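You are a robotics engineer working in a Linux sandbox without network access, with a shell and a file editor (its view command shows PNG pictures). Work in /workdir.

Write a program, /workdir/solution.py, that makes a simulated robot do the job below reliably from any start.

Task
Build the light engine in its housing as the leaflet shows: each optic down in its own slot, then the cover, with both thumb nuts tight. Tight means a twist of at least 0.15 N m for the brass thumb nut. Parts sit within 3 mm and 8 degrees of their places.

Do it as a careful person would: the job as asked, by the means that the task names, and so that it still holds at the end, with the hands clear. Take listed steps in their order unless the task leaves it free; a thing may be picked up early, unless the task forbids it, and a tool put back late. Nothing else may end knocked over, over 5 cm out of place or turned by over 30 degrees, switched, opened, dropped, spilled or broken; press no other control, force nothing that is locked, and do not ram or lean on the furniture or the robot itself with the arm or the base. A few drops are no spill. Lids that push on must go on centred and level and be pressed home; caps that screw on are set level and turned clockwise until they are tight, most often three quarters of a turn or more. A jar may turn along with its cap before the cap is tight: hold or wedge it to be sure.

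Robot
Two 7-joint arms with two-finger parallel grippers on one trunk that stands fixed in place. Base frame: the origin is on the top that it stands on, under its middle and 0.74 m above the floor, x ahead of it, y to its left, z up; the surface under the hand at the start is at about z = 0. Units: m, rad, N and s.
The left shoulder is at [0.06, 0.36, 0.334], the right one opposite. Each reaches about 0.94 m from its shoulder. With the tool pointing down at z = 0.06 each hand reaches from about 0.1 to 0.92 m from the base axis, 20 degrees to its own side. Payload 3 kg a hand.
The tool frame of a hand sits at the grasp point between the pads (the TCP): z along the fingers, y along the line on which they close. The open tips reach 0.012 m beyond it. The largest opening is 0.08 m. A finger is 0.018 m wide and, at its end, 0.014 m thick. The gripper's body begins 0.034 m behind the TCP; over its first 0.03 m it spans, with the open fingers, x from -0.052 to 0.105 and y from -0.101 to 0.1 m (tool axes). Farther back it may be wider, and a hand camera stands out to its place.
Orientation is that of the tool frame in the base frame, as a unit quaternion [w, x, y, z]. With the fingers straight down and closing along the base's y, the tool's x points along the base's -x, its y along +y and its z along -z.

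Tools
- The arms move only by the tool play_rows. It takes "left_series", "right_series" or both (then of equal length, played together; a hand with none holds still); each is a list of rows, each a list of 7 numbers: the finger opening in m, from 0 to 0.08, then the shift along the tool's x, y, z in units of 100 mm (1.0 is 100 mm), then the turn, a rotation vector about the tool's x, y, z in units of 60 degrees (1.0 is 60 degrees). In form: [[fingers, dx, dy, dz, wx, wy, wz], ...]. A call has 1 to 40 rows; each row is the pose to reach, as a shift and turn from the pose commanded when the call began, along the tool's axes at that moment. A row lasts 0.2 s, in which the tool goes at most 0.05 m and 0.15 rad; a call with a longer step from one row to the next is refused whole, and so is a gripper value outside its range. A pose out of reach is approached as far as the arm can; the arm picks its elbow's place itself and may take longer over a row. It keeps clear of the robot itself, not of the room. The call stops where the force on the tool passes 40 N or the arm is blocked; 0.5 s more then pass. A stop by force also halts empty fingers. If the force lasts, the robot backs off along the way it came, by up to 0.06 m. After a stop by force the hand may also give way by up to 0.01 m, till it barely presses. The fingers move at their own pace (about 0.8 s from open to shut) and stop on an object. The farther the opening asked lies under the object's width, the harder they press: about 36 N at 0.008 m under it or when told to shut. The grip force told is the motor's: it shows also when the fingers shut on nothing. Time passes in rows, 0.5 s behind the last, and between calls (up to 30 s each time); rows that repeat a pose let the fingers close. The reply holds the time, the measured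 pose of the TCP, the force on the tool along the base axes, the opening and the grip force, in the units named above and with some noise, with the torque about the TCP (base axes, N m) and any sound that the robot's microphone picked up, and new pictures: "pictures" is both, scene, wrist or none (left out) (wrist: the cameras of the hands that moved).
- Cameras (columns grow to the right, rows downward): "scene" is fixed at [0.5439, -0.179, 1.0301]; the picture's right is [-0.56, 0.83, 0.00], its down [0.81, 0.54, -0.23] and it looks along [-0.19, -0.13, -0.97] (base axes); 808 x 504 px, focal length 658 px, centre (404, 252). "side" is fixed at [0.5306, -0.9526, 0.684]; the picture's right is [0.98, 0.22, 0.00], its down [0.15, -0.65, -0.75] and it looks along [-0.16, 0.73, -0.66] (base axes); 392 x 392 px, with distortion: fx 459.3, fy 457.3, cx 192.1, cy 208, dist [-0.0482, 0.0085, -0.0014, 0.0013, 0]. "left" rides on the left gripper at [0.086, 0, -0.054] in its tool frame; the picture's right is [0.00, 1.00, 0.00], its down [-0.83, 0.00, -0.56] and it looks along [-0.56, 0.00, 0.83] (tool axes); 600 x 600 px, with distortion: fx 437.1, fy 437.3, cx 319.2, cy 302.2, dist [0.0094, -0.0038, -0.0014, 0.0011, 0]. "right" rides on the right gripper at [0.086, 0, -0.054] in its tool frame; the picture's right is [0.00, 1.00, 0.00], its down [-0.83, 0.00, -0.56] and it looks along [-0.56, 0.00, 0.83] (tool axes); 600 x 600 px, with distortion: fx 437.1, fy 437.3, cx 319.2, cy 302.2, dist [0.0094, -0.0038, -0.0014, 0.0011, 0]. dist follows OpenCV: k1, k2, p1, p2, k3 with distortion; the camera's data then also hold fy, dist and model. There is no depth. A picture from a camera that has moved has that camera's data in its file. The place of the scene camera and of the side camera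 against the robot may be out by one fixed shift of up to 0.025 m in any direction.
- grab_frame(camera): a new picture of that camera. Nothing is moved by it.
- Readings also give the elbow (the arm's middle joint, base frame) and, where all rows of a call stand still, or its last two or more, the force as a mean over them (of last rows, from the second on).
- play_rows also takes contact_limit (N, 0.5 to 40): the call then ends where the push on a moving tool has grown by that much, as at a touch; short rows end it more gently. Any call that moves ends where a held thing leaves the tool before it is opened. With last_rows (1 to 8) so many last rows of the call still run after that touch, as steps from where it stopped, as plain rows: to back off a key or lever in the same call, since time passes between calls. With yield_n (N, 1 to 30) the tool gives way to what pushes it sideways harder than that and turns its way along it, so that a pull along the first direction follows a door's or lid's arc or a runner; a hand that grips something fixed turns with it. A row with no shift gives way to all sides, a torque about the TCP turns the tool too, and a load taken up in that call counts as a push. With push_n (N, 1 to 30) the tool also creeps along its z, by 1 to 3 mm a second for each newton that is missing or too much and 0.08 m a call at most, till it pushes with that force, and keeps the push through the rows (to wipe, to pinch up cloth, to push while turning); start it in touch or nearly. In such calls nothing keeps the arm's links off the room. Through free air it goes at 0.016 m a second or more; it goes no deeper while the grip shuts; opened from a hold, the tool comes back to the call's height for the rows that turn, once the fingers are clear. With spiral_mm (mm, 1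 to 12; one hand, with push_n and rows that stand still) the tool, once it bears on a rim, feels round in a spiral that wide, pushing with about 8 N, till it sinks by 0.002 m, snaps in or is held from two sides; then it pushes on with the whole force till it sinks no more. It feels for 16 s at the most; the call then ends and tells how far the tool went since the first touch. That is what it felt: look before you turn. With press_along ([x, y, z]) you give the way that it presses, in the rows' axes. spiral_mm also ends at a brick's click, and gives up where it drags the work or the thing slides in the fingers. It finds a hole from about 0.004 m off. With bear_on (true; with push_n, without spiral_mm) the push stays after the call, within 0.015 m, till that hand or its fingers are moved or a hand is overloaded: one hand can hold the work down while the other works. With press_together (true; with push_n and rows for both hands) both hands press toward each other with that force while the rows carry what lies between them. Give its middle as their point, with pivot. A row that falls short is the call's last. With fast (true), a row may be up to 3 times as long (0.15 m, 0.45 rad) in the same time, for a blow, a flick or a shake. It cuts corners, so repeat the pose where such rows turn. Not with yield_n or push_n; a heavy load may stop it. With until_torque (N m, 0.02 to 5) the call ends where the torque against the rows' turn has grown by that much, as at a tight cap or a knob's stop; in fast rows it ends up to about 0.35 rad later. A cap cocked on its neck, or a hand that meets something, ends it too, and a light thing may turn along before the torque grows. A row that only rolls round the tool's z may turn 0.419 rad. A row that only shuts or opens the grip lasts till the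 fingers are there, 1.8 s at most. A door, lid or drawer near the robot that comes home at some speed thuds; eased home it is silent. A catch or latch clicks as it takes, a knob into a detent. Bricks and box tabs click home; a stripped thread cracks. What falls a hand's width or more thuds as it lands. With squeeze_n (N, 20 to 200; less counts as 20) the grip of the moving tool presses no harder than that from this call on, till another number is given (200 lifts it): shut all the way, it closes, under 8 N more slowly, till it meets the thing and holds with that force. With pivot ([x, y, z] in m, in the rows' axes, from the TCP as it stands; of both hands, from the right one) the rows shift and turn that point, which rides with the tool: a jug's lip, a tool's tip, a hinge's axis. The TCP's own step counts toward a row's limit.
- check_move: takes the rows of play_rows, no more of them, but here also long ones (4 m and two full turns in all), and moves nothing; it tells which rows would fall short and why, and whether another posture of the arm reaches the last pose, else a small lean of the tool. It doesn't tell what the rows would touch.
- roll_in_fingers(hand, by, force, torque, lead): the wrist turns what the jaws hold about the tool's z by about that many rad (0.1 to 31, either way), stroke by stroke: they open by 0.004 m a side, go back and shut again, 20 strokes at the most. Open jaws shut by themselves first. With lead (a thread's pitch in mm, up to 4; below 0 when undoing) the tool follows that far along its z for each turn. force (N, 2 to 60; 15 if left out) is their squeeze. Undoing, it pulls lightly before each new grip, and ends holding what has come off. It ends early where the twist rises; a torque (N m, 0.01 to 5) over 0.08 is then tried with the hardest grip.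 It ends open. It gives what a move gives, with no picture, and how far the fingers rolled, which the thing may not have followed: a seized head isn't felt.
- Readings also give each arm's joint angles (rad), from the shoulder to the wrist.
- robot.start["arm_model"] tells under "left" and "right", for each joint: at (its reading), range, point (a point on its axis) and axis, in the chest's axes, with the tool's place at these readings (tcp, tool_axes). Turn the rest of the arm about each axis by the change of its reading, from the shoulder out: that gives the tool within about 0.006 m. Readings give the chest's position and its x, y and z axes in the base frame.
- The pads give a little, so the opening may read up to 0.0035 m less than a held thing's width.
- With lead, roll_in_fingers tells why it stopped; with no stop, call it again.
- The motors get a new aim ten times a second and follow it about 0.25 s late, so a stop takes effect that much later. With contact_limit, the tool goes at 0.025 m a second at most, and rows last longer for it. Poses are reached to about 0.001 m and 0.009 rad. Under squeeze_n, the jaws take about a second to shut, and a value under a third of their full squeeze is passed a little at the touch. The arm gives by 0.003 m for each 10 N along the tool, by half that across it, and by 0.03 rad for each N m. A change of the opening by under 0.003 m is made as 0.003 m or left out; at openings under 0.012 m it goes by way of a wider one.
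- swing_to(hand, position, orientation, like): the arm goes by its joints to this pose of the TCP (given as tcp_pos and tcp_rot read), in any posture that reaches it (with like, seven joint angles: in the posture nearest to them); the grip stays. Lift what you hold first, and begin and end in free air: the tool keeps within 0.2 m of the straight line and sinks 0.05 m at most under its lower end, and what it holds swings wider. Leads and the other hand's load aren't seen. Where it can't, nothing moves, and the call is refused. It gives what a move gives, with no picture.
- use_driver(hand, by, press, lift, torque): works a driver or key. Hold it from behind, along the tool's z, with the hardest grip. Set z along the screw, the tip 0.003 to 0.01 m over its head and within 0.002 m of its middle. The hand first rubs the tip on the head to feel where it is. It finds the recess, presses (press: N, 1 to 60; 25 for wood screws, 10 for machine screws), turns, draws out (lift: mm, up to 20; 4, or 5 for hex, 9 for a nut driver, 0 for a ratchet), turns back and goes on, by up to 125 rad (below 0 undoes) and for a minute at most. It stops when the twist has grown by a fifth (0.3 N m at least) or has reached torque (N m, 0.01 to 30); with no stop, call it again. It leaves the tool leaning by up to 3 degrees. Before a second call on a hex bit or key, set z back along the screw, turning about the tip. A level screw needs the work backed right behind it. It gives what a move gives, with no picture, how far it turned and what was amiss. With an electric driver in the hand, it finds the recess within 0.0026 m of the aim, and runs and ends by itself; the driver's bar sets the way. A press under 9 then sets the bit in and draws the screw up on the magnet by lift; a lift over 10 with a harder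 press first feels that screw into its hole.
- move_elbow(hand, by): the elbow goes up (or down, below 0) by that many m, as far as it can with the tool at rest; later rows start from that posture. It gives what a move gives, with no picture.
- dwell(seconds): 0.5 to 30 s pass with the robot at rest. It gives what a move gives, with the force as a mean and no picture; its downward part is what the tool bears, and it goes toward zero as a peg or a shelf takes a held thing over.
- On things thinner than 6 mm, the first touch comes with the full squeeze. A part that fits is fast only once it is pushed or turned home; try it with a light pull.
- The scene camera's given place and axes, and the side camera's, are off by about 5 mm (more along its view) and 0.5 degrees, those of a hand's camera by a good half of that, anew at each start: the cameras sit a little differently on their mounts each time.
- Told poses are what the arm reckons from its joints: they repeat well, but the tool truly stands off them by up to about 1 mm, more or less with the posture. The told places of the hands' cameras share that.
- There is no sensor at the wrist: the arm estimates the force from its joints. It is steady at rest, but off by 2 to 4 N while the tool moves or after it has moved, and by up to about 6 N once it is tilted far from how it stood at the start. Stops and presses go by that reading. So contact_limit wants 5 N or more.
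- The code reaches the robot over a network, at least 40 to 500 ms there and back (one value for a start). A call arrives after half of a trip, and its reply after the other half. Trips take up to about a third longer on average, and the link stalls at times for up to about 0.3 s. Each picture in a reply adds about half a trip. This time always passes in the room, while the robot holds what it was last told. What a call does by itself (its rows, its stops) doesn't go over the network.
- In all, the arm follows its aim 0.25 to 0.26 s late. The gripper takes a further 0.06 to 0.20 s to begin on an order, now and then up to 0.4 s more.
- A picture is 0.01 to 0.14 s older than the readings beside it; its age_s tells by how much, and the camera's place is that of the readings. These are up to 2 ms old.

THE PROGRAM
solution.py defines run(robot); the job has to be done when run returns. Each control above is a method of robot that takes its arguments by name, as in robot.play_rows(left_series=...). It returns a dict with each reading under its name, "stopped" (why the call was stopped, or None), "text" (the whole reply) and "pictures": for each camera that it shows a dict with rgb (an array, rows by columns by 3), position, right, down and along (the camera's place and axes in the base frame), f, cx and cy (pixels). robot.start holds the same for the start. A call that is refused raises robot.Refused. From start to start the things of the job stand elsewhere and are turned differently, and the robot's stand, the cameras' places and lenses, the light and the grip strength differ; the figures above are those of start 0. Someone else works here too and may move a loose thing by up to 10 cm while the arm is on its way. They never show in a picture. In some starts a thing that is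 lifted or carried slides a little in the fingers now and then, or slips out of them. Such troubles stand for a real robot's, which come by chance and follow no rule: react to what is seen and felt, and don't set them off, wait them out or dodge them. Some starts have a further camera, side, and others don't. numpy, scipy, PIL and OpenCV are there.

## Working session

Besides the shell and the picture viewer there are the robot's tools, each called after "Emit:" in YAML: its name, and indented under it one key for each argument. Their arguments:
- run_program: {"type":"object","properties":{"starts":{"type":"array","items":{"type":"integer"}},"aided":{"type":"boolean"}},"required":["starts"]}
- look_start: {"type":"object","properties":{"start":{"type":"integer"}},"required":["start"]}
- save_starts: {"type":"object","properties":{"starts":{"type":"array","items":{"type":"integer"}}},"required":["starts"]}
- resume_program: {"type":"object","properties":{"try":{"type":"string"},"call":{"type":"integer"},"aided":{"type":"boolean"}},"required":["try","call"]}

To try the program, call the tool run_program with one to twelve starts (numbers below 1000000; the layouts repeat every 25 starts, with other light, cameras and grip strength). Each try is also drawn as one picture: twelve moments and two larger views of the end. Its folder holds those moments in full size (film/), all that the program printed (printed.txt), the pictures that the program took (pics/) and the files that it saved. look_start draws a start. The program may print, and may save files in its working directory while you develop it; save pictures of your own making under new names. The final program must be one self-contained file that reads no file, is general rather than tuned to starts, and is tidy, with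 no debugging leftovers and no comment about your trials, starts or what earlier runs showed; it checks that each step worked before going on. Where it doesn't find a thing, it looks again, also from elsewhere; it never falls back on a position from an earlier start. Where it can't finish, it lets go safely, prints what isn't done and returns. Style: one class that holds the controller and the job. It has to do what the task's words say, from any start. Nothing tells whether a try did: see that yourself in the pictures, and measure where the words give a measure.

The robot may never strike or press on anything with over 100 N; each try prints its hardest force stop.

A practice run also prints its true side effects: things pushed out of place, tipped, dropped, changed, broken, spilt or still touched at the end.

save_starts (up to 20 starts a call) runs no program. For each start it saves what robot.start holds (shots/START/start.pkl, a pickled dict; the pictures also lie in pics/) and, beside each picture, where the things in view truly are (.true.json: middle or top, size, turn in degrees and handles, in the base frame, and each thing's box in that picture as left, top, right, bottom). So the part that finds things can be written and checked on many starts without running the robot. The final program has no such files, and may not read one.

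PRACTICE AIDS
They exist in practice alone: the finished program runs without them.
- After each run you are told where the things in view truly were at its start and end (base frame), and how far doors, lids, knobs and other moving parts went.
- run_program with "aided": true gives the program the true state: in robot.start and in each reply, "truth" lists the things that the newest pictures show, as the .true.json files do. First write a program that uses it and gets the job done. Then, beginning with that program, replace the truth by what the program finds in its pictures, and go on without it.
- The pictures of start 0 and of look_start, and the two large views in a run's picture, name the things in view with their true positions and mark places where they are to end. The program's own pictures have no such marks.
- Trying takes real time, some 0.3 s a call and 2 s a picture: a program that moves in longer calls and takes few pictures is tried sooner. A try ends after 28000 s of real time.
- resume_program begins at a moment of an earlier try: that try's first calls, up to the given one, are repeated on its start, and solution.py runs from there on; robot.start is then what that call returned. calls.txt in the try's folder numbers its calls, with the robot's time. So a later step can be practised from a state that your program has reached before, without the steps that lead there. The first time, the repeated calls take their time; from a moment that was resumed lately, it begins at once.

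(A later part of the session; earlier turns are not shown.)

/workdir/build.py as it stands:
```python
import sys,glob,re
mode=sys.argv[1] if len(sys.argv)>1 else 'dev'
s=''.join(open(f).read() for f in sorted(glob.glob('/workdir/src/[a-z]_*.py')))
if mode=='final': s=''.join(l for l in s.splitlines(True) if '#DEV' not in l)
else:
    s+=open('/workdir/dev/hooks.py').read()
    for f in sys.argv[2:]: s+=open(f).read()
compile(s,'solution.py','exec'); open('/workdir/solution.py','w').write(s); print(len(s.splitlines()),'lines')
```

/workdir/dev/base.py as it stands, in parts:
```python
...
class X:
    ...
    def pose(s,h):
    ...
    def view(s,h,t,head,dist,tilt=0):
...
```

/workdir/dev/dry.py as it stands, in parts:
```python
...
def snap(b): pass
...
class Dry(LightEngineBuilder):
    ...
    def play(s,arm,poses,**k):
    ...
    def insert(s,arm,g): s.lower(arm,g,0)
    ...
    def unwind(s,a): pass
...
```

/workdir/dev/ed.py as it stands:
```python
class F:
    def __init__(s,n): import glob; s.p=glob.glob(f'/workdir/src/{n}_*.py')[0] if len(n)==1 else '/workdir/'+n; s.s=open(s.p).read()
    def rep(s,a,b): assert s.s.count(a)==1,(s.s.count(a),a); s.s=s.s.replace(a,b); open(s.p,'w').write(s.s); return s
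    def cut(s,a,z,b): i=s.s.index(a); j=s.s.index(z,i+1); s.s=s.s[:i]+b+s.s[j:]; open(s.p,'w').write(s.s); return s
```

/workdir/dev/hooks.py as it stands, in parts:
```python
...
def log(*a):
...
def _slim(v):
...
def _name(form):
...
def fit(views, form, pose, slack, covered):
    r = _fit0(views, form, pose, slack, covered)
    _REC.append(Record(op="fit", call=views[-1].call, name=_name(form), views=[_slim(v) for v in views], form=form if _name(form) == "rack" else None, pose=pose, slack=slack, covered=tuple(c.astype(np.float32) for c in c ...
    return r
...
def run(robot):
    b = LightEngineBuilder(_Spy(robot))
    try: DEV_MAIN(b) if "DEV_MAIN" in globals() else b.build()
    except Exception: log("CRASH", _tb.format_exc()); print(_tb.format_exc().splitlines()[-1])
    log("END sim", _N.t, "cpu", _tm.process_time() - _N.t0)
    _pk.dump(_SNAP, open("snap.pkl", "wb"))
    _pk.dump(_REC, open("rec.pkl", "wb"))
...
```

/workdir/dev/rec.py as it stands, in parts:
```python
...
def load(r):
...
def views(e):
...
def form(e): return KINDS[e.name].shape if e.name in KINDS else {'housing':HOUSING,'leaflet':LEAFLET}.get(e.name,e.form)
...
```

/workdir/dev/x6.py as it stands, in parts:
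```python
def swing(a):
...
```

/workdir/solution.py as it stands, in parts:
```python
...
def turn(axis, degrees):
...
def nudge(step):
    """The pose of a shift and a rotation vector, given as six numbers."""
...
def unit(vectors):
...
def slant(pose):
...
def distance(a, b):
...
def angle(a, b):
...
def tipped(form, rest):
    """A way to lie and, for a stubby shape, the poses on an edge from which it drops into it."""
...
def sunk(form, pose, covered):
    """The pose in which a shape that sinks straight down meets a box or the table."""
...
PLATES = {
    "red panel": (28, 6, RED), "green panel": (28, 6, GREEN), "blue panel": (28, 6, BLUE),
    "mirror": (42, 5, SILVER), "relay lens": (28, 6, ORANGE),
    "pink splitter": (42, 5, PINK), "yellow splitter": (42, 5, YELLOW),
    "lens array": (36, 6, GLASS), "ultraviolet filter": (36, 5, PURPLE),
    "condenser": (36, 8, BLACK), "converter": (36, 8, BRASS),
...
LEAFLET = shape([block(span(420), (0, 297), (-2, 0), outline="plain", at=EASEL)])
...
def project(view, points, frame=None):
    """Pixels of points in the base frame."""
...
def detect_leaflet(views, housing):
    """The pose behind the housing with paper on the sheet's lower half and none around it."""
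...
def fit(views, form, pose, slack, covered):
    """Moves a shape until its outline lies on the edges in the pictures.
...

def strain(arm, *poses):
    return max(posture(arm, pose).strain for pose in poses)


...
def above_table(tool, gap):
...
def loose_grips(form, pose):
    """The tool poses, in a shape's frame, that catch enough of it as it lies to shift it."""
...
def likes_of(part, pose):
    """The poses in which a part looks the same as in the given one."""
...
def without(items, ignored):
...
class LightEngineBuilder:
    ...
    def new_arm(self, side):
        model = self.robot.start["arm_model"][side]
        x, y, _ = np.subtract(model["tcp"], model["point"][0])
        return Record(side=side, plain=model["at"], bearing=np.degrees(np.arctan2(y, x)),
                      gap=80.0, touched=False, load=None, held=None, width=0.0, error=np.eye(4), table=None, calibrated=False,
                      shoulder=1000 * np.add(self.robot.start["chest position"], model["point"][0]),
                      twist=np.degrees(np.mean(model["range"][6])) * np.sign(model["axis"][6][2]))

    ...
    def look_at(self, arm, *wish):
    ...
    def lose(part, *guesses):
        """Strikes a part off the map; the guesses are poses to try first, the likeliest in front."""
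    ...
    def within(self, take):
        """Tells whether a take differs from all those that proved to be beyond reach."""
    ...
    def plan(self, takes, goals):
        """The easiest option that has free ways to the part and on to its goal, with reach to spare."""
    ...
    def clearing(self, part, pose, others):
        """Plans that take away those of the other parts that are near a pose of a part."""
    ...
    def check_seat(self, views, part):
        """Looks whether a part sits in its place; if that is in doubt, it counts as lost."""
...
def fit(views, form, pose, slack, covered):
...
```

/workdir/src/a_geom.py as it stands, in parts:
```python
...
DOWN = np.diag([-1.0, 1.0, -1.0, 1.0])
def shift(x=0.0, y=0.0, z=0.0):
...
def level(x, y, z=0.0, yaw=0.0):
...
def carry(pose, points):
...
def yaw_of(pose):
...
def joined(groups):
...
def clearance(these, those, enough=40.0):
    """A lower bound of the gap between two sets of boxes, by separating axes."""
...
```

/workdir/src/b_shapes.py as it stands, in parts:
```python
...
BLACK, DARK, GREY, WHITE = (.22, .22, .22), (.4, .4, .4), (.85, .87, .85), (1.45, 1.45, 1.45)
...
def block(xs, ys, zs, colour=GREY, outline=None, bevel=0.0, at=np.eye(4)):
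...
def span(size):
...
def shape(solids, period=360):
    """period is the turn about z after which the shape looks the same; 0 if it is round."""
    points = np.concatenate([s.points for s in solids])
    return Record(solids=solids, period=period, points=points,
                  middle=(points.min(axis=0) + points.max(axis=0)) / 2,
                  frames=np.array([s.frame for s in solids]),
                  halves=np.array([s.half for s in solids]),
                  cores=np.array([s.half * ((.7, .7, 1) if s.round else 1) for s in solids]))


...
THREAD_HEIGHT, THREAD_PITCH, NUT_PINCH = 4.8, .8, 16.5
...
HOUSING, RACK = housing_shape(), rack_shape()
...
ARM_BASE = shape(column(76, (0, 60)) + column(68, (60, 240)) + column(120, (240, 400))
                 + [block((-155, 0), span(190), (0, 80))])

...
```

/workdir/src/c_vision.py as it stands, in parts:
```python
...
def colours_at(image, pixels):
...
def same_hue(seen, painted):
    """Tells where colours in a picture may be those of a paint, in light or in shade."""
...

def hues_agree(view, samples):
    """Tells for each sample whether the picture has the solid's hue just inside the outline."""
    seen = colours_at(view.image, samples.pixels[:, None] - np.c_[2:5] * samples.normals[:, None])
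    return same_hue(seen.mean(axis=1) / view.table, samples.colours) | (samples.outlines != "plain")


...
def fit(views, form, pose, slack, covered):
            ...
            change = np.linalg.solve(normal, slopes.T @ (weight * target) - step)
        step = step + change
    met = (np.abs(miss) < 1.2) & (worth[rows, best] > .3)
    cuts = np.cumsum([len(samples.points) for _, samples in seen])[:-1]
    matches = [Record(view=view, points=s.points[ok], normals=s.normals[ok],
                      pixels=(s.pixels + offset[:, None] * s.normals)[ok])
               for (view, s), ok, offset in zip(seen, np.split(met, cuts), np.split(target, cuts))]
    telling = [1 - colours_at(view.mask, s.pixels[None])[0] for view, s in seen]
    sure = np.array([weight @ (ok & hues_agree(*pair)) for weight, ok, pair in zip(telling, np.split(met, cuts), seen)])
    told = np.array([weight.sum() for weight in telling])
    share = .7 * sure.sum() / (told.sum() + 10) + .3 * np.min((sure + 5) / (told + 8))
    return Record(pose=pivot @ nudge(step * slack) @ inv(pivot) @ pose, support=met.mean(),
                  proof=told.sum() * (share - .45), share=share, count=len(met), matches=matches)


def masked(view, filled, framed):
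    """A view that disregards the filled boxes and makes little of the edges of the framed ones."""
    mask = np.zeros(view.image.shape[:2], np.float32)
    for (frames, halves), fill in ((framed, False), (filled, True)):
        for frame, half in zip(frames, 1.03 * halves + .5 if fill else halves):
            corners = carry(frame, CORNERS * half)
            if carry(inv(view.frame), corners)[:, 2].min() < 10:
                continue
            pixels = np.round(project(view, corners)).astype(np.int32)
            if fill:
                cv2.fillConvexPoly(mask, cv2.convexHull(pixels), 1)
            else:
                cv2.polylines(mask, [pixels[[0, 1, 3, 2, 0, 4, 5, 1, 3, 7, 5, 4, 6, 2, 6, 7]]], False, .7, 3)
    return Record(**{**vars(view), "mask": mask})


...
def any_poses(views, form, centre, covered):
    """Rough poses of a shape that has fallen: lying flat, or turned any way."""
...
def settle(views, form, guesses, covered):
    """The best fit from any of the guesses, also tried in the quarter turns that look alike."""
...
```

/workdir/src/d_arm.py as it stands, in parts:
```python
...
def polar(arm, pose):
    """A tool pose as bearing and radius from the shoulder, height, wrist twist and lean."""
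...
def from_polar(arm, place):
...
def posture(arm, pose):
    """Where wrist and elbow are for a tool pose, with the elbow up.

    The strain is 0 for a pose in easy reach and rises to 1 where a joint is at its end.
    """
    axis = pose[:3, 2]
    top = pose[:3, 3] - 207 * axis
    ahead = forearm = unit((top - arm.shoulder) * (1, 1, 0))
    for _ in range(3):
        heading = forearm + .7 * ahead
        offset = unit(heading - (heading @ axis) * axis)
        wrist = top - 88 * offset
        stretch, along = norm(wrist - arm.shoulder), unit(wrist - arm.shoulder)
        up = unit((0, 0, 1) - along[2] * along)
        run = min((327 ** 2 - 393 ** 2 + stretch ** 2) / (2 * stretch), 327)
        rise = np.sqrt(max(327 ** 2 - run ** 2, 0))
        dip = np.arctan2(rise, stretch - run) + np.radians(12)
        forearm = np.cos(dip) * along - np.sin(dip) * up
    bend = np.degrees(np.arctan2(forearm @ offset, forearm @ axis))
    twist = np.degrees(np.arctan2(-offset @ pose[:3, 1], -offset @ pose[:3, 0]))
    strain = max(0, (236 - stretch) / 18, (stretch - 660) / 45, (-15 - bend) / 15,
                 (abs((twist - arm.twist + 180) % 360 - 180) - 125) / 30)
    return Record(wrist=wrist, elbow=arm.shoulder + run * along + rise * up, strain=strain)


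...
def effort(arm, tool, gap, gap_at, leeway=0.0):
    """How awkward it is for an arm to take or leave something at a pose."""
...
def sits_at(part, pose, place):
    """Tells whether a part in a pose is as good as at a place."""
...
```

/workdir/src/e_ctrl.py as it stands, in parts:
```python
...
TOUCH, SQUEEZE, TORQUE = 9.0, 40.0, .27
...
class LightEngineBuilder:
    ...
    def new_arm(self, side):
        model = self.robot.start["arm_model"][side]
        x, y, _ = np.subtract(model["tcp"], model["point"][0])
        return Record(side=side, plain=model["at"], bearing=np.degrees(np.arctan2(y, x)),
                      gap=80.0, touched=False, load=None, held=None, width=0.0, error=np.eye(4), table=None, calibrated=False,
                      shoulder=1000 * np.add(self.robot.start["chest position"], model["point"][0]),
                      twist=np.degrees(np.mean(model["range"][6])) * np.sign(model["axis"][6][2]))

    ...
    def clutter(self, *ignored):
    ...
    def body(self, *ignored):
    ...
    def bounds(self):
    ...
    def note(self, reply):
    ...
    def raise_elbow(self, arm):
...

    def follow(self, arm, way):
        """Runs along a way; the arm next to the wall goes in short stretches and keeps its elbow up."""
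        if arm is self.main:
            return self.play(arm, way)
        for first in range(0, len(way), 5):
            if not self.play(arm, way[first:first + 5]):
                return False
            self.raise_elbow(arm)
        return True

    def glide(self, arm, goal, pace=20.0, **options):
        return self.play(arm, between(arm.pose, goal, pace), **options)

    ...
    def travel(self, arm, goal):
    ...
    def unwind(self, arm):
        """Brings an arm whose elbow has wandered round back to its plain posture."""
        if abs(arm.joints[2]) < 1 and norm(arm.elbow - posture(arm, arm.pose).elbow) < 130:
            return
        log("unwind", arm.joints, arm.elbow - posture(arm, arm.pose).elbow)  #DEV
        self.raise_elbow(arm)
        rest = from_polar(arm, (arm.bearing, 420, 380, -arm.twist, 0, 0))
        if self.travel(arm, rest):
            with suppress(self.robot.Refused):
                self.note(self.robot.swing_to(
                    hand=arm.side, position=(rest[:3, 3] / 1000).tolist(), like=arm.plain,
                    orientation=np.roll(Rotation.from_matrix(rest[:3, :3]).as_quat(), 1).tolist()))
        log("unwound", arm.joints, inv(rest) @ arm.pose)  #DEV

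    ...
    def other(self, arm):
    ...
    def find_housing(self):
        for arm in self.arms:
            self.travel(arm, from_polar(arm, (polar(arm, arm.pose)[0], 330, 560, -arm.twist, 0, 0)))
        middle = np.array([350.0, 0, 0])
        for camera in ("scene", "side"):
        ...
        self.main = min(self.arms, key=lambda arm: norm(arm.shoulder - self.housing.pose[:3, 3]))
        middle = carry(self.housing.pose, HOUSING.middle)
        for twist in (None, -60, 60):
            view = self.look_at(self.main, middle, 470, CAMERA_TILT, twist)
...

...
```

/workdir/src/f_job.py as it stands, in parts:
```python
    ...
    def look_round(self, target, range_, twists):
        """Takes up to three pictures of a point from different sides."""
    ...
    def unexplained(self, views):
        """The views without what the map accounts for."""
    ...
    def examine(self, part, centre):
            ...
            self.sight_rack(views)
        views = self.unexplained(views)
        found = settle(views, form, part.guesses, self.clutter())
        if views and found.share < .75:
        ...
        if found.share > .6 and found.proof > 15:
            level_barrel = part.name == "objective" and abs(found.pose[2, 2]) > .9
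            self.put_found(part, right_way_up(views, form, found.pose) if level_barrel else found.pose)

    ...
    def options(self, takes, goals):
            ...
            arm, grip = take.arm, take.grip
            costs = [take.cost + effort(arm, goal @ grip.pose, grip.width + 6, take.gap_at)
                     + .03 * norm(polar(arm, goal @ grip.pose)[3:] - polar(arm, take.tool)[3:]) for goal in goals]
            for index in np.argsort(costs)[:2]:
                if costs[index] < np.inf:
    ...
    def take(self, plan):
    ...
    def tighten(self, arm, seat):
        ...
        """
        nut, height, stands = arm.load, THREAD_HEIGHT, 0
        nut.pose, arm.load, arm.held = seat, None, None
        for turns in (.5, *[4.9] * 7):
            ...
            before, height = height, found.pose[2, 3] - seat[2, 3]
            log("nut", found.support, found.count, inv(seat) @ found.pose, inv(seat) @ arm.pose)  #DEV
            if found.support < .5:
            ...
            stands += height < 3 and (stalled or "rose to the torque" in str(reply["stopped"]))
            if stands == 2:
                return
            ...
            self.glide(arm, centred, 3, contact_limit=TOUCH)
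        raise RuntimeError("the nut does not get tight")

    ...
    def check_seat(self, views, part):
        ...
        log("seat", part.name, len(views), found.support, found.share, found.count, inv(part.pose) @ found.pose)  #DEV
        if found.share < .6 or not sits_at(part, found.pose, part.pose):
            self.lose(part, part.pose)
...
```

```bash
cd /workdir && python3 - <<'E'
import sys; sys.path.insert(0,'dev')
from ed import F
F('b').rep('''    """period is the turn about z after which the shape looks the same; 0 if it is round."""
    points = np.concatenate([s.points for s in solids])
    return Record(solids=solids, period=period, points=points,
''','''    """period is the turn about z after which the shape looks the same; 0 if it is round."""
    points = np.concatenate([s.points for s in solids])
    return Record(solids=solids, period=period, points=points,
                  tint=max((s.colour for s in solids if s.outline == "plain"), key=np.ptp, default=GREY),
''')
F('c').rep('''def hues_agree(view, samples):
    """Tells for each sample whether the picture has the solid's hue just inside the outline."""
    seen = colours_at(view.image, samples.pixels[:, None] - np.c_[2:5] * samples.normals[:, None])
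    return same_hue(seen.mean(axis=1) / view.table, samples.colours) | (samples.outlines != "plain")
''','''def hues_agree(view, samples, tint):
    """Tells for each sample whether the solid's hue or the shape's tint shows just inside the outline."""
    inner = samples.pixels[:, None] - np.c_[2:5] * samples.normals[:, None]
    seen = colours_at(view.image, inner).mean(axis=1) / view.table
    return same_hue(seen, samples.colours) | same_hue(seen, tint) | (samples.outlines != "plain")
''').rep('''    sure = np.array([weight @ (ok & hues_agree(*pair)) for weight, ok, pair in zip(telling, np.split(met, cuts), seen)])
''','''    sure = np.array([weight @ (ok & hues_agree(*pair, form.tint))
                     for weight, ok, pair in zip(telling, np.split(met, cuts), seen)])
''').rep('''def masked(''','''def convincing(form, found):
    """A grey shape needs more of its outline met than a coloured one, as chance gives it more."""
    return found.share > (.5 if np.ptp(form.tint) > .3 else .6)


def masked(''')
F('d').rep('''    strain = max(0, (236 - stretch) / 18, (stretch - 660) / 45, (-15 - bend) / 15,
''','''    strain = max(0, (236 - stretch) / 18, (stretch - 660) / 45, (-15 - bend) / 15,
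                 (arm.least_reach - min(stretch, norm(pose[:2, 3] - arm.shoulder[:2]))) / 18,
''')
F('e').rep('''                      gap=80.0, touched=False, load=None, held=None, width=0.0, error=np.eye(4), table=None, calibrated=False,
''','''                      gap=80.0, touched=False, load=None, held=None, width=0.0, least_reach=0.0,
                      error=np.eye(4), table=None, calibrated=False,
''').cut('''    def follow(''','''    def glide(''','''    def swing(self, arm, joints):
        """Changes an arm's posture to the one nearest to the joint angles; the tool ends where it is."""
        with suppress(self.robot.Refused):
            self.note(self.robot.swing_to(
                hand=arm.side, position=(arm.pose[:3, 3] / 1000).tolist(), like=list(map(float, joints)),
                orientation=np.roll(Rotation.from_matrix(arm.pose[:3, :3]).as_quat(), 1).tolist()))

    def unroll(self, arm):
        """In free air, hands the roll of an upright upper arm over to the shoulder's first joint."""
        first, second, roll, *others = arm.joints
        if abs(roll) > .5 and norm(arm.elbow - posture(arm, arm.pose).elbow) < 70:
            gap_at = self.room(arm)
            if all(gap_at(shift(z=-sag) @ arm.pose, 80, arm.load, arm.held) >= 15 for sag in (0, 30, 60)):
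                log("unroll", arm.joints, polar(arm, arm.pose), _N.t); before = arm.pose  #DEV
                self.swing(arm, (first + roll, second * np.cos(roll), 0, *others))
                log("unrolled", arm.joints, inv(before) @ arm.pose, _N.t, arm.opening)  #DEV

    def follow(self, arm, way):
        """Runs along a way; the arm next to the wall goes in short stretches and keeps its elbow up."""
        if arm is self.main:
            return self.play(arm, way)
        while way:
            room = clearance((shift(*arm.elbow)[None], np.ones((1, 3))), self.bounds(), 200)
            rows = int(np.clip((room - 50) / 30, 1, 5))
            if not self.play(arm, way[:rows]):
                return False
            if self.main: _N.wall = max(getattr(_N, "wall", 0), carry(inv(self.housing.pose), arm.elbow)[1])  #DEV
            way = way[rows:]
            self.raise_elbow(arm)
            self.unroll(arm)
        return True

''').cut('''        rest = from_polar(arm, (arm.bearing''','''        log("unwound"''','''        if self.travel(arm, from_polar(arm, (arm.bearing, 420, 380, -arm.twist, 0, 0))):
            self.swing(arm, arm.plain)
''').rep('''log("unwound", arm.joints, inv(rest) @ arm.pose)''','''log("unwound", arm.joints)''').rep('''        middle = carry(self.housing.pose, HOUSING.middle)
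''','''        self.other(self.main).least_reach = 290.0
        middle = carry(self.housing.pose, HOUSING.middle)
''')
F('f').cut('''        views = self.unexplained(views)
''','''            level_barrel''','''        views, covered = self.unexplained(views), joined([self.clutter(), self.body(*self.arms)])
        guesses = [pose for pose in part.guesses if norm((pose[:3, 3] - centre)[:2]) < 200]
        found = settle(views, form, guesses, covered)
        if views and found.share < .75:
            found = settle(views, form, guesses + any_poses(views, form, centre, covered), covered)
            log("candidate", part.name, len(views), found.share, found.proof, found.pose)  #DEV
            if found.share > .5:
                closer = self.look_round(carry(found.pose, form.middle), range_ - 40, (130, 40, -50))
                views += self.unexplained(closer)
                found = settle(views, form, [found.pose], covered)
        log("examined", part.name, len(views), found.share, found.proof, found.pose)  #DEV
        if convincing(form, found) and found.proof > 15:
''').rep("if found.share < .6 or not sits_at(part, found.pose, part.pose):","if not (convincing(part.form, found) and sits_at(part, found.pose, part.pose)):"
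).rep('''            costs = [take.cost + effort(arm, goal @ grip.pose, grip.width + 6, take.gap_at)
                     + .03 * norm(polar(arm, goal @ grip.pose)[3:] - polar(arm, take.tool)[3:]) for goal in goals]
''','''            # A nut is best set on with the wrist in the middle of its range, ready to roll.
            wrist, weight = (0, .1) if take.part.name == "nut" else (polar(arm, take.tool)[3:], .03)
            costs = [take.cost + effort(arm, goal @ grip.pose, grip.width + 6, take.gap_at)
                     + weight * norm(polar(arm, goal @ grip.pose)[3:] - wrist) for goal in goals]
''').rep('''        nut, height, stands = arm.load, THREAD_HEIGHT, 0
''','''        nut, height, stands, yaw = arm.load, THREAD_HEIGHT, 0, yaw_of(arm.pose @ DOWN)
''').cut('''            if stands == 2:''','''        raise RuntimeError("the nut does not get tight")''','''            self.glide(arm, level(*seat[:2, 3], found.pose[2, 3] + NUT_PINCH, yaw) @ DOWN, 3, contact_limit=TOUCH)
            self.raise_elbow(arm)
            if stands == 2:
                return
''').rep('inv(seat) @ found.pose, inv(seat) @ arm.pose)','inv(seat) @ found.pose, inv(seat) @ arm.pose, arm.joints)')
F('b').rep("[block((-155, 0), span(190), (0, 80))])","[block((-155, 0), span(190), (0, 80)), block((0, 35), span(196), (0, 18))])")
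F('dev/hooks.py').rep("call=views[-1].call, name=_name(form), views=[_slim(v) for v in views]","call=views[-1].call if views else -1, name=_name(form), views=[_slim(v) for v in views]").rep('''_tm.process_time() - _N.t0)''','''_tm.process_time() - _N.t0, "wall", getattr(_N, "wall", 0))''')
E
cat dev/dry.py | head -60; cat dev/dry2.sh
```

```text
# kinematic dry run of the planner on the saved layouts
import sys,glob,pickle,time,os
os.environ['OMP_NUM_THREADS']='1'
L=[]
def log(*a): L.append(a)
def snap(b): pass
exec(''.join(l for f in sorted(glob.glob('/workdir/src/[a-z]_*.py')) for l in open(f)))
np.set_printoptions(precision=1,suppress=True,linewidth=170)
def ps(T):
    e=Rotation.from_matrix(T[:3,:3]).as_euler('xyz',degrees=True); return '[%.0f %.0f %.0f | %.0f %.0f %.0f]'%(*T[:3,3],*e)
class Dry(LightEngineBuilder):
    rows=0
    def play(s,arm,poses,**k):
        arm.pose=poses[-1]; arm.elbow=posture(arm,arm.pose).elbow; arm.opening=arm.gap or s.w; s.rows+=len(poses)+4; return True
    def in_reach(s,arm,*a): return all(a)
    def look(s,arm): return None
    def approach(s,plan): plan.arm.gap=80.; s.play(plan.arm,plan.way)
    def move(s,plan,leave): s.w=plan.grip.width; plan.final=leave==s.build_in; s.plans.append((plan.part.name,plan,L[-1])); return super().move(plan,leave)
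    def lose(s,p,*g): p.pose=g[0]; p.holder=p.place=None
    def sight_place(s,arm,g): return g
    def insert(s,arm,g): s.lower(arm,g,0)
    def tighten(s,*a): return True
    def look_at(s,*a): return None
    def check_seat(s,*a): return True
    def unwind(s,a): pass
    def calibrate(s,a): a.calibrated=True
LAY=pickle.load(open('/workdir/dev/layouts.pkl','rb'))
def make(n):
    b=Dry(Record(start=pickle.load(open(f'/workdir/shots/{n}/start.pkl','rb')),Refused=KeyError)); b.plans=[]
    for t,p in zip(b.things,LAY[n]): t.pose=p if p is not None else LAY[n][0]@shift(-400,100)
    b.main=min(b.arms,key=lambda arm:norm(arm.shoulder-b.housing.pose[:3,3]))
    for arm in b.arms: b.play(arm,[from_polar(arm,(polar(arm,arm.pose)[0],330,560,-arm.twist,0,0))])
    b.take_over(b.main); b.main.calibrated=True; return b
if __name__=='__main__':
    sel=[STEPS[int(i)] for i in sys.argv[2].split(',')] if len(sys.argv)>2 else STEPS
    for n in eval(sys.argv[1]):
        b=make(n); t=time.time(); out=[]
        for step in STEPS:
            name,place=step; part=next(p for p in b.parts if p.name==name and p.place is None); k=len(b.plans)
            if any(step is x for x in sel):
                try:
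                    for _ in range(6):
                        if part.place is None: b.advance(part,place)
                    if part.place is None: raise RuntimeError('loop')
                except RuntimeError as e: out.append('FAIL:'+name)
            if part.place is None: part.place=place; part.holder=None; part.pose=b.housing.pose@place; b.active.load=None
            for nm,pl,lg in b.plans[k:]:
                if not pl.final or lg[3]>45 or pl.arm is not b.main: out.append('%s%s%s:%.0f'%(nm[:5],'' if pl.final else '>','' if pl.arm is b.main else '*',lg[3]))
        print(n,'%.0fs'%(time.time()-t),*out,flush=True)
#!/bin/bash
cd /workdir; export OMP_NUM_THREADS=1 OPENBLAS_NUM_THREADS=1
timeout 560 python3 dev/dry.py "list($1)[0::2]" $2 > /tmp/a.txt 2>&1 &  timeout 560 python3 dev/dry.py "list($1)[1::2]" $2 > /tmp/b.txt 2>&1; wait; sort -n /tmp/a.txt /tmp/b.txt
```

```bash
cd /workdir && python3 - <<'E'
import sys; sys.path.insert(0,'dev')
from ed import F
F('f').rep("            if found.share > .5:\n","            if found.share > .45:\n")
F('dev/dry.py').rep("    for arm in b.arms: b.play","    b.other(b.main).least_reach=290.\n    for arm in b.arms: b.play").rep("def snap(b): pass","def snap(b): pass\nclass _N: pass")
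E
dev/dry2.sh "range(25)" 0,15,16,17,18
```

```text
    b.take_over(b.main); b.main.calibrated=True; return b
    b=make(n); t=time.time(); out=[]
    ~~~~~~~~~~~^^^^^^^^
  File "/workdir/dev/dry.py", line 35, in make
  File "/workdir/dev/dry.py", line 39, in <module>
  File "<string>", line 1159, in unroll
  File "<string>", line 1175, in follow
  File "<string>", line 1202, in travel
  File "<string>", line 1219, in park
  File "<string>", line 1225, in take_over
0 20s prism>:31 objec>:15 nut>:40
AttributeError: type object '_N' has no attribute 't'
Traceback (most recent call last):
1 2s prism*:35 objec*:28 nut*:37
2 2s prism:51 objec:58 nut*:14 nut*:39
3 2s objec*:5 cover*:14 nut*:16
4 2s prism*:22 objec*:41 cover*:6 nut*:10 nut*:27
5 2s prism*:25 objec*:19 nut*:30
6 2s nut*:10 nut*:27
7 2s objec*:19 cover*:22 nut*:41
8 8s prism*:27 objec>*:14 objec*:11 nut*:20 nut*:28
9 2s prism*:22 objec*:26 cover*:7 nut*:48
10 7s objec>:25 nut*:10
11 8s objec>:38 objec*:7 nut*:21
12 8s prism*:28 objec>:41 objec*:39 cover*:27 nut*:10 nut*:29
13 22s objec>:27 objec*:39 cover>*:27 cover*:7 nut*:22 nut>*:17 nut*:10
14 6s prism*:43 objec*:40 nut>*:65 nut*:10 nut*:11
15 2s prism*:22 objec*:10 cover*:16 nut*:13 nut*:27
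16 9s objec*:5 cover*:6 nut*:11 nut>*:18 nut*:27
17 9s objec*:39 cover*:24 nut>*:60 nut*:27
18 12s objec>:52 objec*:10 cover*:7 nut*:10 nut>*:27 nut*:28
19 7s objec>:28 cover*:21
20 14s prism*:23 objec>*:15 objec*:27 cover*:30 nut>*:27 nut*:27
21 8s objec>:55 objec*:18 cover*:9 nut*:15
22 9s objec*:6 cover*:13 nut*:10 nut>*:25 nut*:28
24 3s prism*:22 objec*:12 cover*:16
```

```bash
cd /workdir && sed -i 's/class _N: pass/class _N: t=0/' dev/dry.py && python3 dev/dry.py "[23]" 0,15,16,17,18; python3 - <<'E'
import pickle,numpy as np
for n in range(25):
    s=pickle.load(open(f'/workdir/shots/{n}/start.pkl','rb'))
    for k in('left','right'):
        q=s[k+'_joint angles']
        if abs(q[2])>.3 or abs(q[4])>.3: print(n,k,q,s[k+'_tcp_pos'],s[k+'_elbow'])
E
```

```text
12 right [0.094, -0.873, -0.503, 2.836, -0.417, 1.147, -0.066] [0.3349, -0.4822, 0.2965] [-0.131, -0.4178, 0.593]
23 left [0.215, 0.239, 0.679, 1.745, -0.161, 1.211, 0.937] [0.4756, -0.0965, 0.3607] [0.1831, 0.28, 0.626]Traceback (most recent call last):
  File "/workdir/dev/dry.py", line 39, in <module>
    b=make(n); t=time.time(); out=[]
  File "/workdir/dev/dry.py", line 35, in make
    b.take_over(b.main); b.main.calibrated=True; return b
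    ~~~~~~~~~~~^^^^^^^^
  File "<string>", line 1225, in take_over
  File "<string>", line 1219, in park
  File "<string>", line 1202, in travel
  File "<string>", line 1175, in follow
  File "<string>", line 1160, in unroll
  File "<string>", line 1149, in swing
AttributeError: 'types.SimpleNamespace' object has no attribute 'swing_to'
```

```bash
cd /workdir && python3 - <<'E'
import sys; sys.path.insert(0,'dev')
from ed import F
F('d').rep('''def strain(arm''','''def unrolled(joints):
    """Joint angles for much the same posture without a roll of the upper arm."""
    first, second, roll, *others = joints
    return [first + roll, float(second * np.cos(roll)), 0.0, *others]


def strain(arm''')
F('e').rep('plain=model["at"]','plain=unrolled(model["at"])').rep("like=list(map(float, joints))","like=joints").rep('''        first, second, roll, *others = arm.joints
        if abs(roll) > .5''','''        if abs(arm.joints[2]) > .5''').rep("self.swing(arm, (first + roll, second * np.cos(roll), 0, *others))","self.swing(arm, unrolled(arm.joints))")
F('dev/dry.py').rep("    def unwind(s,a): pass","    def unwind(s,a): pass\n    def swing(s,*a): pass")
E
python3 build.py final; awk 'length>112{print FNR": "length": "$0}' solution.py
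```

```text
1839 lines
144: 118:     leaning = [turn(axis, degrees) @ rest for axis, degrees in product("xy", (-13, 13)) if size.min() > .55 * size[2]]
782: 115:         jolts = [shift(*form.middle) @ nudge(dice.normal(0, 1.3 * slack)) @ shift(*-form.middle) for _ in range(8)]
958: 115:                 grips.append(Record(pose=tool, width=hold.width, least=hold.width, cost=hold.cost + abs(tilt) / 2))
965: 124:     for yaw, (piece, core), axis in product(range(0, 1 if form.period else 90, 15), zip(form.solids, form.cores), range(3)):
972: 116:             for closing in (normal, unit(normal * (1, 1, 0)))[:1 + (half[axis] > 8 and .06 < abs(normal[2]) < .42)]:
973: 120:                 yield Record(pose=like, middle=frame[:3, 3], spans=(frame[:3, :3] * half).T, axis=axis, closing=closing)
993: 117:         least, width = 2 * norm(faces.spans[faces.axis]), np.ceil(2 * np.abs(faces.spans @ faces.closing).sum() - .1)
1001: 114:                     cost = (60 + 2 * lever) / bite + slant(tool @ DOWN) / 2 + abs(width - least) + 5 * (least < 9)
1019: 115:             moved, width = tool @ shift(0, (low + high) / 2, slab[:, 2].min() + bite - 12), np.ceil(high - low + 2)
1033: 119:     turned = min(angle(pose, like) for like in likes_of(part, place)) if part.form.period else slant(inv(place) @ pose)
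1257: 114:                 choices.append((abs(polar(arm, pose)[3] - twist) + 4 * abs(lean) + 100 * strain(arm, pose), pose))
1333: 119:                 views += filter(None, [self.look_at(self.main, carry(self.housing.pose, (x, 170, 0)), 470, 17, twist)])
1335: 123:                 found = fit(views, LEAFLET, detect_leaflet(views, self.housing.pose), (5, 5, 3, 0, 0, 1.5), self.clutter())
1351: 116:                 .5 * np.sum((project(m.view, carry(pose, m.points), m.view.told @ mount) - m.pixels) * m.normals, 1)
1430: 116:         if part.home is not None and self.rack.pose is not None and sits_at(part, pose, self.rack.pose @ part.home):
1468: 122:                     cost += sum(4 + 10 * (angle(tool, failed.tool) < 10) for failed in self.failures if failed.arm is arm)
1474: 116:         return not any(other.arm is take.arm and angle(other.tool, take.tool) + distance(other.tool, take.tool) < 10
1480: 114:                    if goals and self.within(take) and above_table(goals[0] @ take.grip.pose, take.grip.width + 6))
1496: 119:             if len(tried) == 20 or any(other.arm is arm and angle(other.tool, take) + angle(other.goal, plan.goal) < 10
1551: 116:                          if any(above_table(end @ grip.pose, grip.width + 6) for end in tipped(part.form, upright))]
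1575: 121:         undoing = self.clearing(part, part.pose, [other for other in without(self.parts, loose) if other.name in PLATES])
1602: 120:             found = fit([view], part.form, part.pose, slack * (1, 1, 1, 1, 1, part.form.period > 0), self.clutter(part))
1657: 117:         poses = [centre @ level(radius * np.cos(1.05 * row), radius * np.sin(1.05 * row), 0, rock * np.sin(.6 * row))
1706: 114:             self.glide(arm, level(*seat[:2, 3], found.pose[2, 3] + NUT_PINCH, yaw) @ DOWN, 3, contact_limit=TOUCH)
1759: 119:                 self.lose(part, sunk(part.form, arm.pose @ inv(plan.grip.pose), self.clutter(part)), origin, plan.goal)
1784: 125:             views += filter(None, [self.look_at(arm, carry(part.pose, part.form.middle), 140 + .7 * np.ptp(part.form.points),
1798: 115:                     if thing.pose is None and (thing.guesses or thing is self.rack or spare and thing is spare[0]):
```

```bash
cd /workdir && python3 - <<'E'
import sys; sys.path.insert(0,'dev')
from ed import F
F('a').rep('''    leaning = [turn(axis, degrees) @ rest for axis, degrees in product("xy", (-13, 13)) if size.min() > .55 * size[2]]
''','''    leans = product("xy", (-13, 13)) if size.min() > .55 * size[2] else ()
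    leaning = [turn(axis, degrees) @ rest for axis, degrees in leans]
''')
F('c').rep('''        jolts = [shift(*form.middle) @ nudge(dice.normal(0, 1.3 * slack)) @ shift(*-form.middle) for _ in range(8)]
''','''        jolts = [shift(*form.middle) @ nudge(dice.normal(0, 1.3 * slack)) @ shift(*-form.middle)
                 for _ in range(8)]
''')
F('d').rep('''                grips.append(Record(pose=tool, width=hold.width, least=hold.width, cost=hold.cost + abs(tilt) / 2))
''','''                cost = hold.cost + abs(tilt) / 2
                grips.append(Record(pose=tool, width=hold.width, least=hold.width, cost=cost))
''').rep('''    for yaw, (piece, core), axis in product(range(0, 1 if form.period else 90, 15), zip(form.solids, form.cores), range(3)):
''','''    yaws = range(0, 1 if form.period else 90, 15)
    for yaw, (piece, core), axis in product(yaws, zip(form.solids, form.cores), range(3)):
''').cut('''            for closing in (normal''','''

def bites''','''            aslant = half[axis] > 8 and .06 < abs(normal[2]) < .42
            for closing in (normal, unit(normal * (1, 1, 0))) if aslant else (normal,):
                yield Record(pose=like, middle=frame[:3, 3], spans=(frame[:3, :3] * half).T,
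                             axis=axis, closing=closing)
''').rep('''        least, width = 2 * norm(faces.spans[faces.axis]), np.ceil(2 * np.abs(faces.spans @ faces.closing).sum() - .1)
''','''        least = 2 * norm(faces.spans[faces.axis])
        width = np.ceil(2 * np.abs(faces.spans @ faces.closing).sum() - .1)
        unease = slant(tool @ DOWN) / 2 + abs(width - least) + 5 * (least < 9)
''').rep("cost = (60 + 2 * lever) / bite + slant(tool @ DOWN) / 2 + abs(width - least) + 5 * (least < 9)","cost = (60 + 2 * lever) / bite + unease"
).rep('''            moved, width = tool @ shift(0, (low + high) / 2, slab[:, 2].min() + bite - 12), np.ceil(high - low + 2)
''','''            moved = tool @ shift(0, (low + high) / 2, slab[:, 2].min() + bite - 12)
            width = np.ceil(high - low + 2)
''').rep('''    turned = min(angle(pose, like) for like in likes_of(part, place)) if part.form.period else slant(inv(place) @ pose)
    return off < 2.5 and turned < 6
''','''    if not part.form.period:
        return off < 2.5 and slant(inv(place) @ pose) < 6
    return off < 2.5 and min(angle(pose, like) for like in likes_of(part, place)) < 6
''')
F('e').rep('''                choices.append((abs(polar(arm, pose)[3] - twist) + 4 * abs(lean) + 100 * strain(arm, pose), pose))
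''','''                cost = abs(polar(arm, pose)[3] - twist) + 4 * abs(lean) + 100 * strain(arm, pose)
                choices.append((cost, pose))
''').rep('''            for x in (-170, 130):
                views += filter(None, [self.look_at(self.main, carry(self.housing.pose, (x, 170, 0)), 470, 17, twist)])
''','''            for spot in carry(self.housing.pose, [(-170, 170, 0), (130, 170, 0)]):
                views += filter(None, [self.look_at(self.main, spot, 470, 17, twist)])
''').rep('''                found = fit(views, LEAFLET, detect_leaflet(views, self.housing.pose), (5, 5, 3, 0, 0, 1.5), self.clutter())
''','''                guess = detect_leaflet(views, self.housing.pose)
                found = fit(views, LEAFLET, guess, (5, 5, 3, 0, 0, 1.5), self.clutter())
''').cut('''            return np.concatenate([guess / doubt] + [''','''
        for twist, tilt, range_ in ((-110''','''            offsets = [(project(m.view, carry(pose, m.points), m.view.told @ mount) - m.pixels) * m.normals
                       for m in matches]
            return np.concatenate([guess / doubt, .5 * np.concatenate(offsets).sum(axis=1)])
''')
F('f').rep('''        if part.home is not None and self.rack.pose is not None and sits_at(part, pose, self.rack.pose @ part.home):
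''','''        has_holder = part.home is not None and self.rack.pose is not None
        if has_holder and sits_at(part, pose, self.rack.pose @ part.home):
''').rep('''                    cost += sum(4 + 10 * (angle(tool, failed.tool) < 10) for failed in self.failures if failed.arm is arm)
''','''                    cost += sum(4 + 10 * (angle(tool, failed.tool) < 10)
                                for failed in self.failures if failed.arm is arm)
''').rep('''        return not any(other.arm is take.arm and angle(other.tool, take.tool) + distance(other.tool, take.tool) < 10
                       for other in self.beyond)
''','''        return all(angle(other.tool, take.tool) + distance(other.tool, take.tool) >= 10
                   for other in self.beyond if other.arm is take.arm)
''').rep('''        fitting = (take for take in takes
                   if goals and self.within(take) and above_table(goals[0] @ take.grip.pose, take.grip.width + 6))
''','''        fitting = (take for take in filter(self.within, takes)
                   if goals and above_table(goals[0] @ take.grip.pose, take.grip.width + 6))
''').rep('''            if len(tried) == 20 or any(other.arm is arm and angle(other.tool, take) + angle(other.goal, plan.goal) < 10
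                                       for other in tried):
''','''            if len(tried) == 20 or any(angle(other.tool, take) + angle(other.goal, plan.goal) < 10
                                       for other in tried if other.arm is arm):
''').rep('''            for rest in lying:
                grips = [grip for grip in loose_grips(part.form, rest)
                         if any(above_table(end @ grip.pose, grip.width + 6) for end in tipped(part.form, upright))]
''','''            ends = tipped(part.form, upright)
            for rest in lying:
                grips = [grip for grip in loose_grips(part.form, rest)
                         if any(above_table(end @ grip.pose, grip.width + 6) for end in ends)]
''').rep('''        undoing = self.clearing(part, part.pose, [other for other in without(self.parts, loose) if other.name in PLATES])
''','''        built_in = [other for other in without(self.parts, loose) if other.name in PLATES]
        undoing = self.clearing(part, part.pose, built_in)
''').rep('''            slack = np.array((.4, .4, 0, 0, 0, .7) if part.exact else (3, 3, 0, 0, 0, 3))
            found = fit([view], part.form, part.pose, slack * (1, 1, 1, 1, 1, part.form.period > 0), self.clutter(part))
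''','''            aside, about = (.4, .7) if part.exact else (3, 3)
            slack = (aside, aside, 0, 0, 0, about if part.form.period else 0)
            found = fit([view], part.form, part.pose, slack, self.clutter(part))
''').cut('''        poses = [centre @ level(radius''','''        self.play(arm, poses + [arm.pose]''','''        rows = np.arange(12)
        ring = zip(radius * np.cos(1.05 * rows), radius * np.sin(1.05 * rows), rock * np.sin(.6 * rows))
        poses = [centre @ level(x, y, 0, yaw) @ inv(centre) @ arm.pose for x, y, yaw in ring]
''').rep('''            self.glide(arm, level(*seat[:2, 3], found.pose[2, 3] + NUT_PINCH, yaw) @ DOWN, 3, contact_limit=TOUCH)
''','''            centred = level(*seat[:2, 3], found.pose[2, 3] + NUT_PINCH, yaw) @ DOWN
            self.glide(arm, centred, 3, contact_limit=TOUCH)
''').rep('''                self.lose(part, sunk(part.form, arm.pose @ inv(plan.grip.pose), self.clutter(part)), origin, plan.goal)
''','''                below = sunk(part.form, arm.pose @ inv(plan.grip.pose), self.clutter(part))
                self.lose(part, below, origin, plan.goal)
''').cut('''            views += filter(None, [self.look_at(arm, carry(part.pose''','''            self.check_seat(views, part)''','''            middle, range_ = carry(part.pose, part.form.middle), 140 + .7 * np.ptp(part.form.points)
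            views += filter(None, [self.look_at(arm, middle, range_, 10, twist - np.copysign(70, twist))])
''').rep('''                    if thing.pose is None and (thing.guesses or thing is self.rack or spare and thing is spare[0]):
''','''                    wanted = thing.guesses or thing is self.rack or spare and thing is spare[0]
                    if wanted and thing.pose is None:
''')
E
python3 build.py final; awk 'length>112{print FNR": "length": "$0}' solution.py; dev/dry2.sh "[23,14]"; python3 build.py dev; mkdir -p keep/v2; cp src/* keep/v2/
```

```text
1860 lines
14 17s prism*:43 red p:45 blue >:22 blue *:31 mirro:49 objec*:49 nut>*:65 nut*:10 nut*:11
23 8s objec*:9 cover*:7 nut*:11
1963 lines
```

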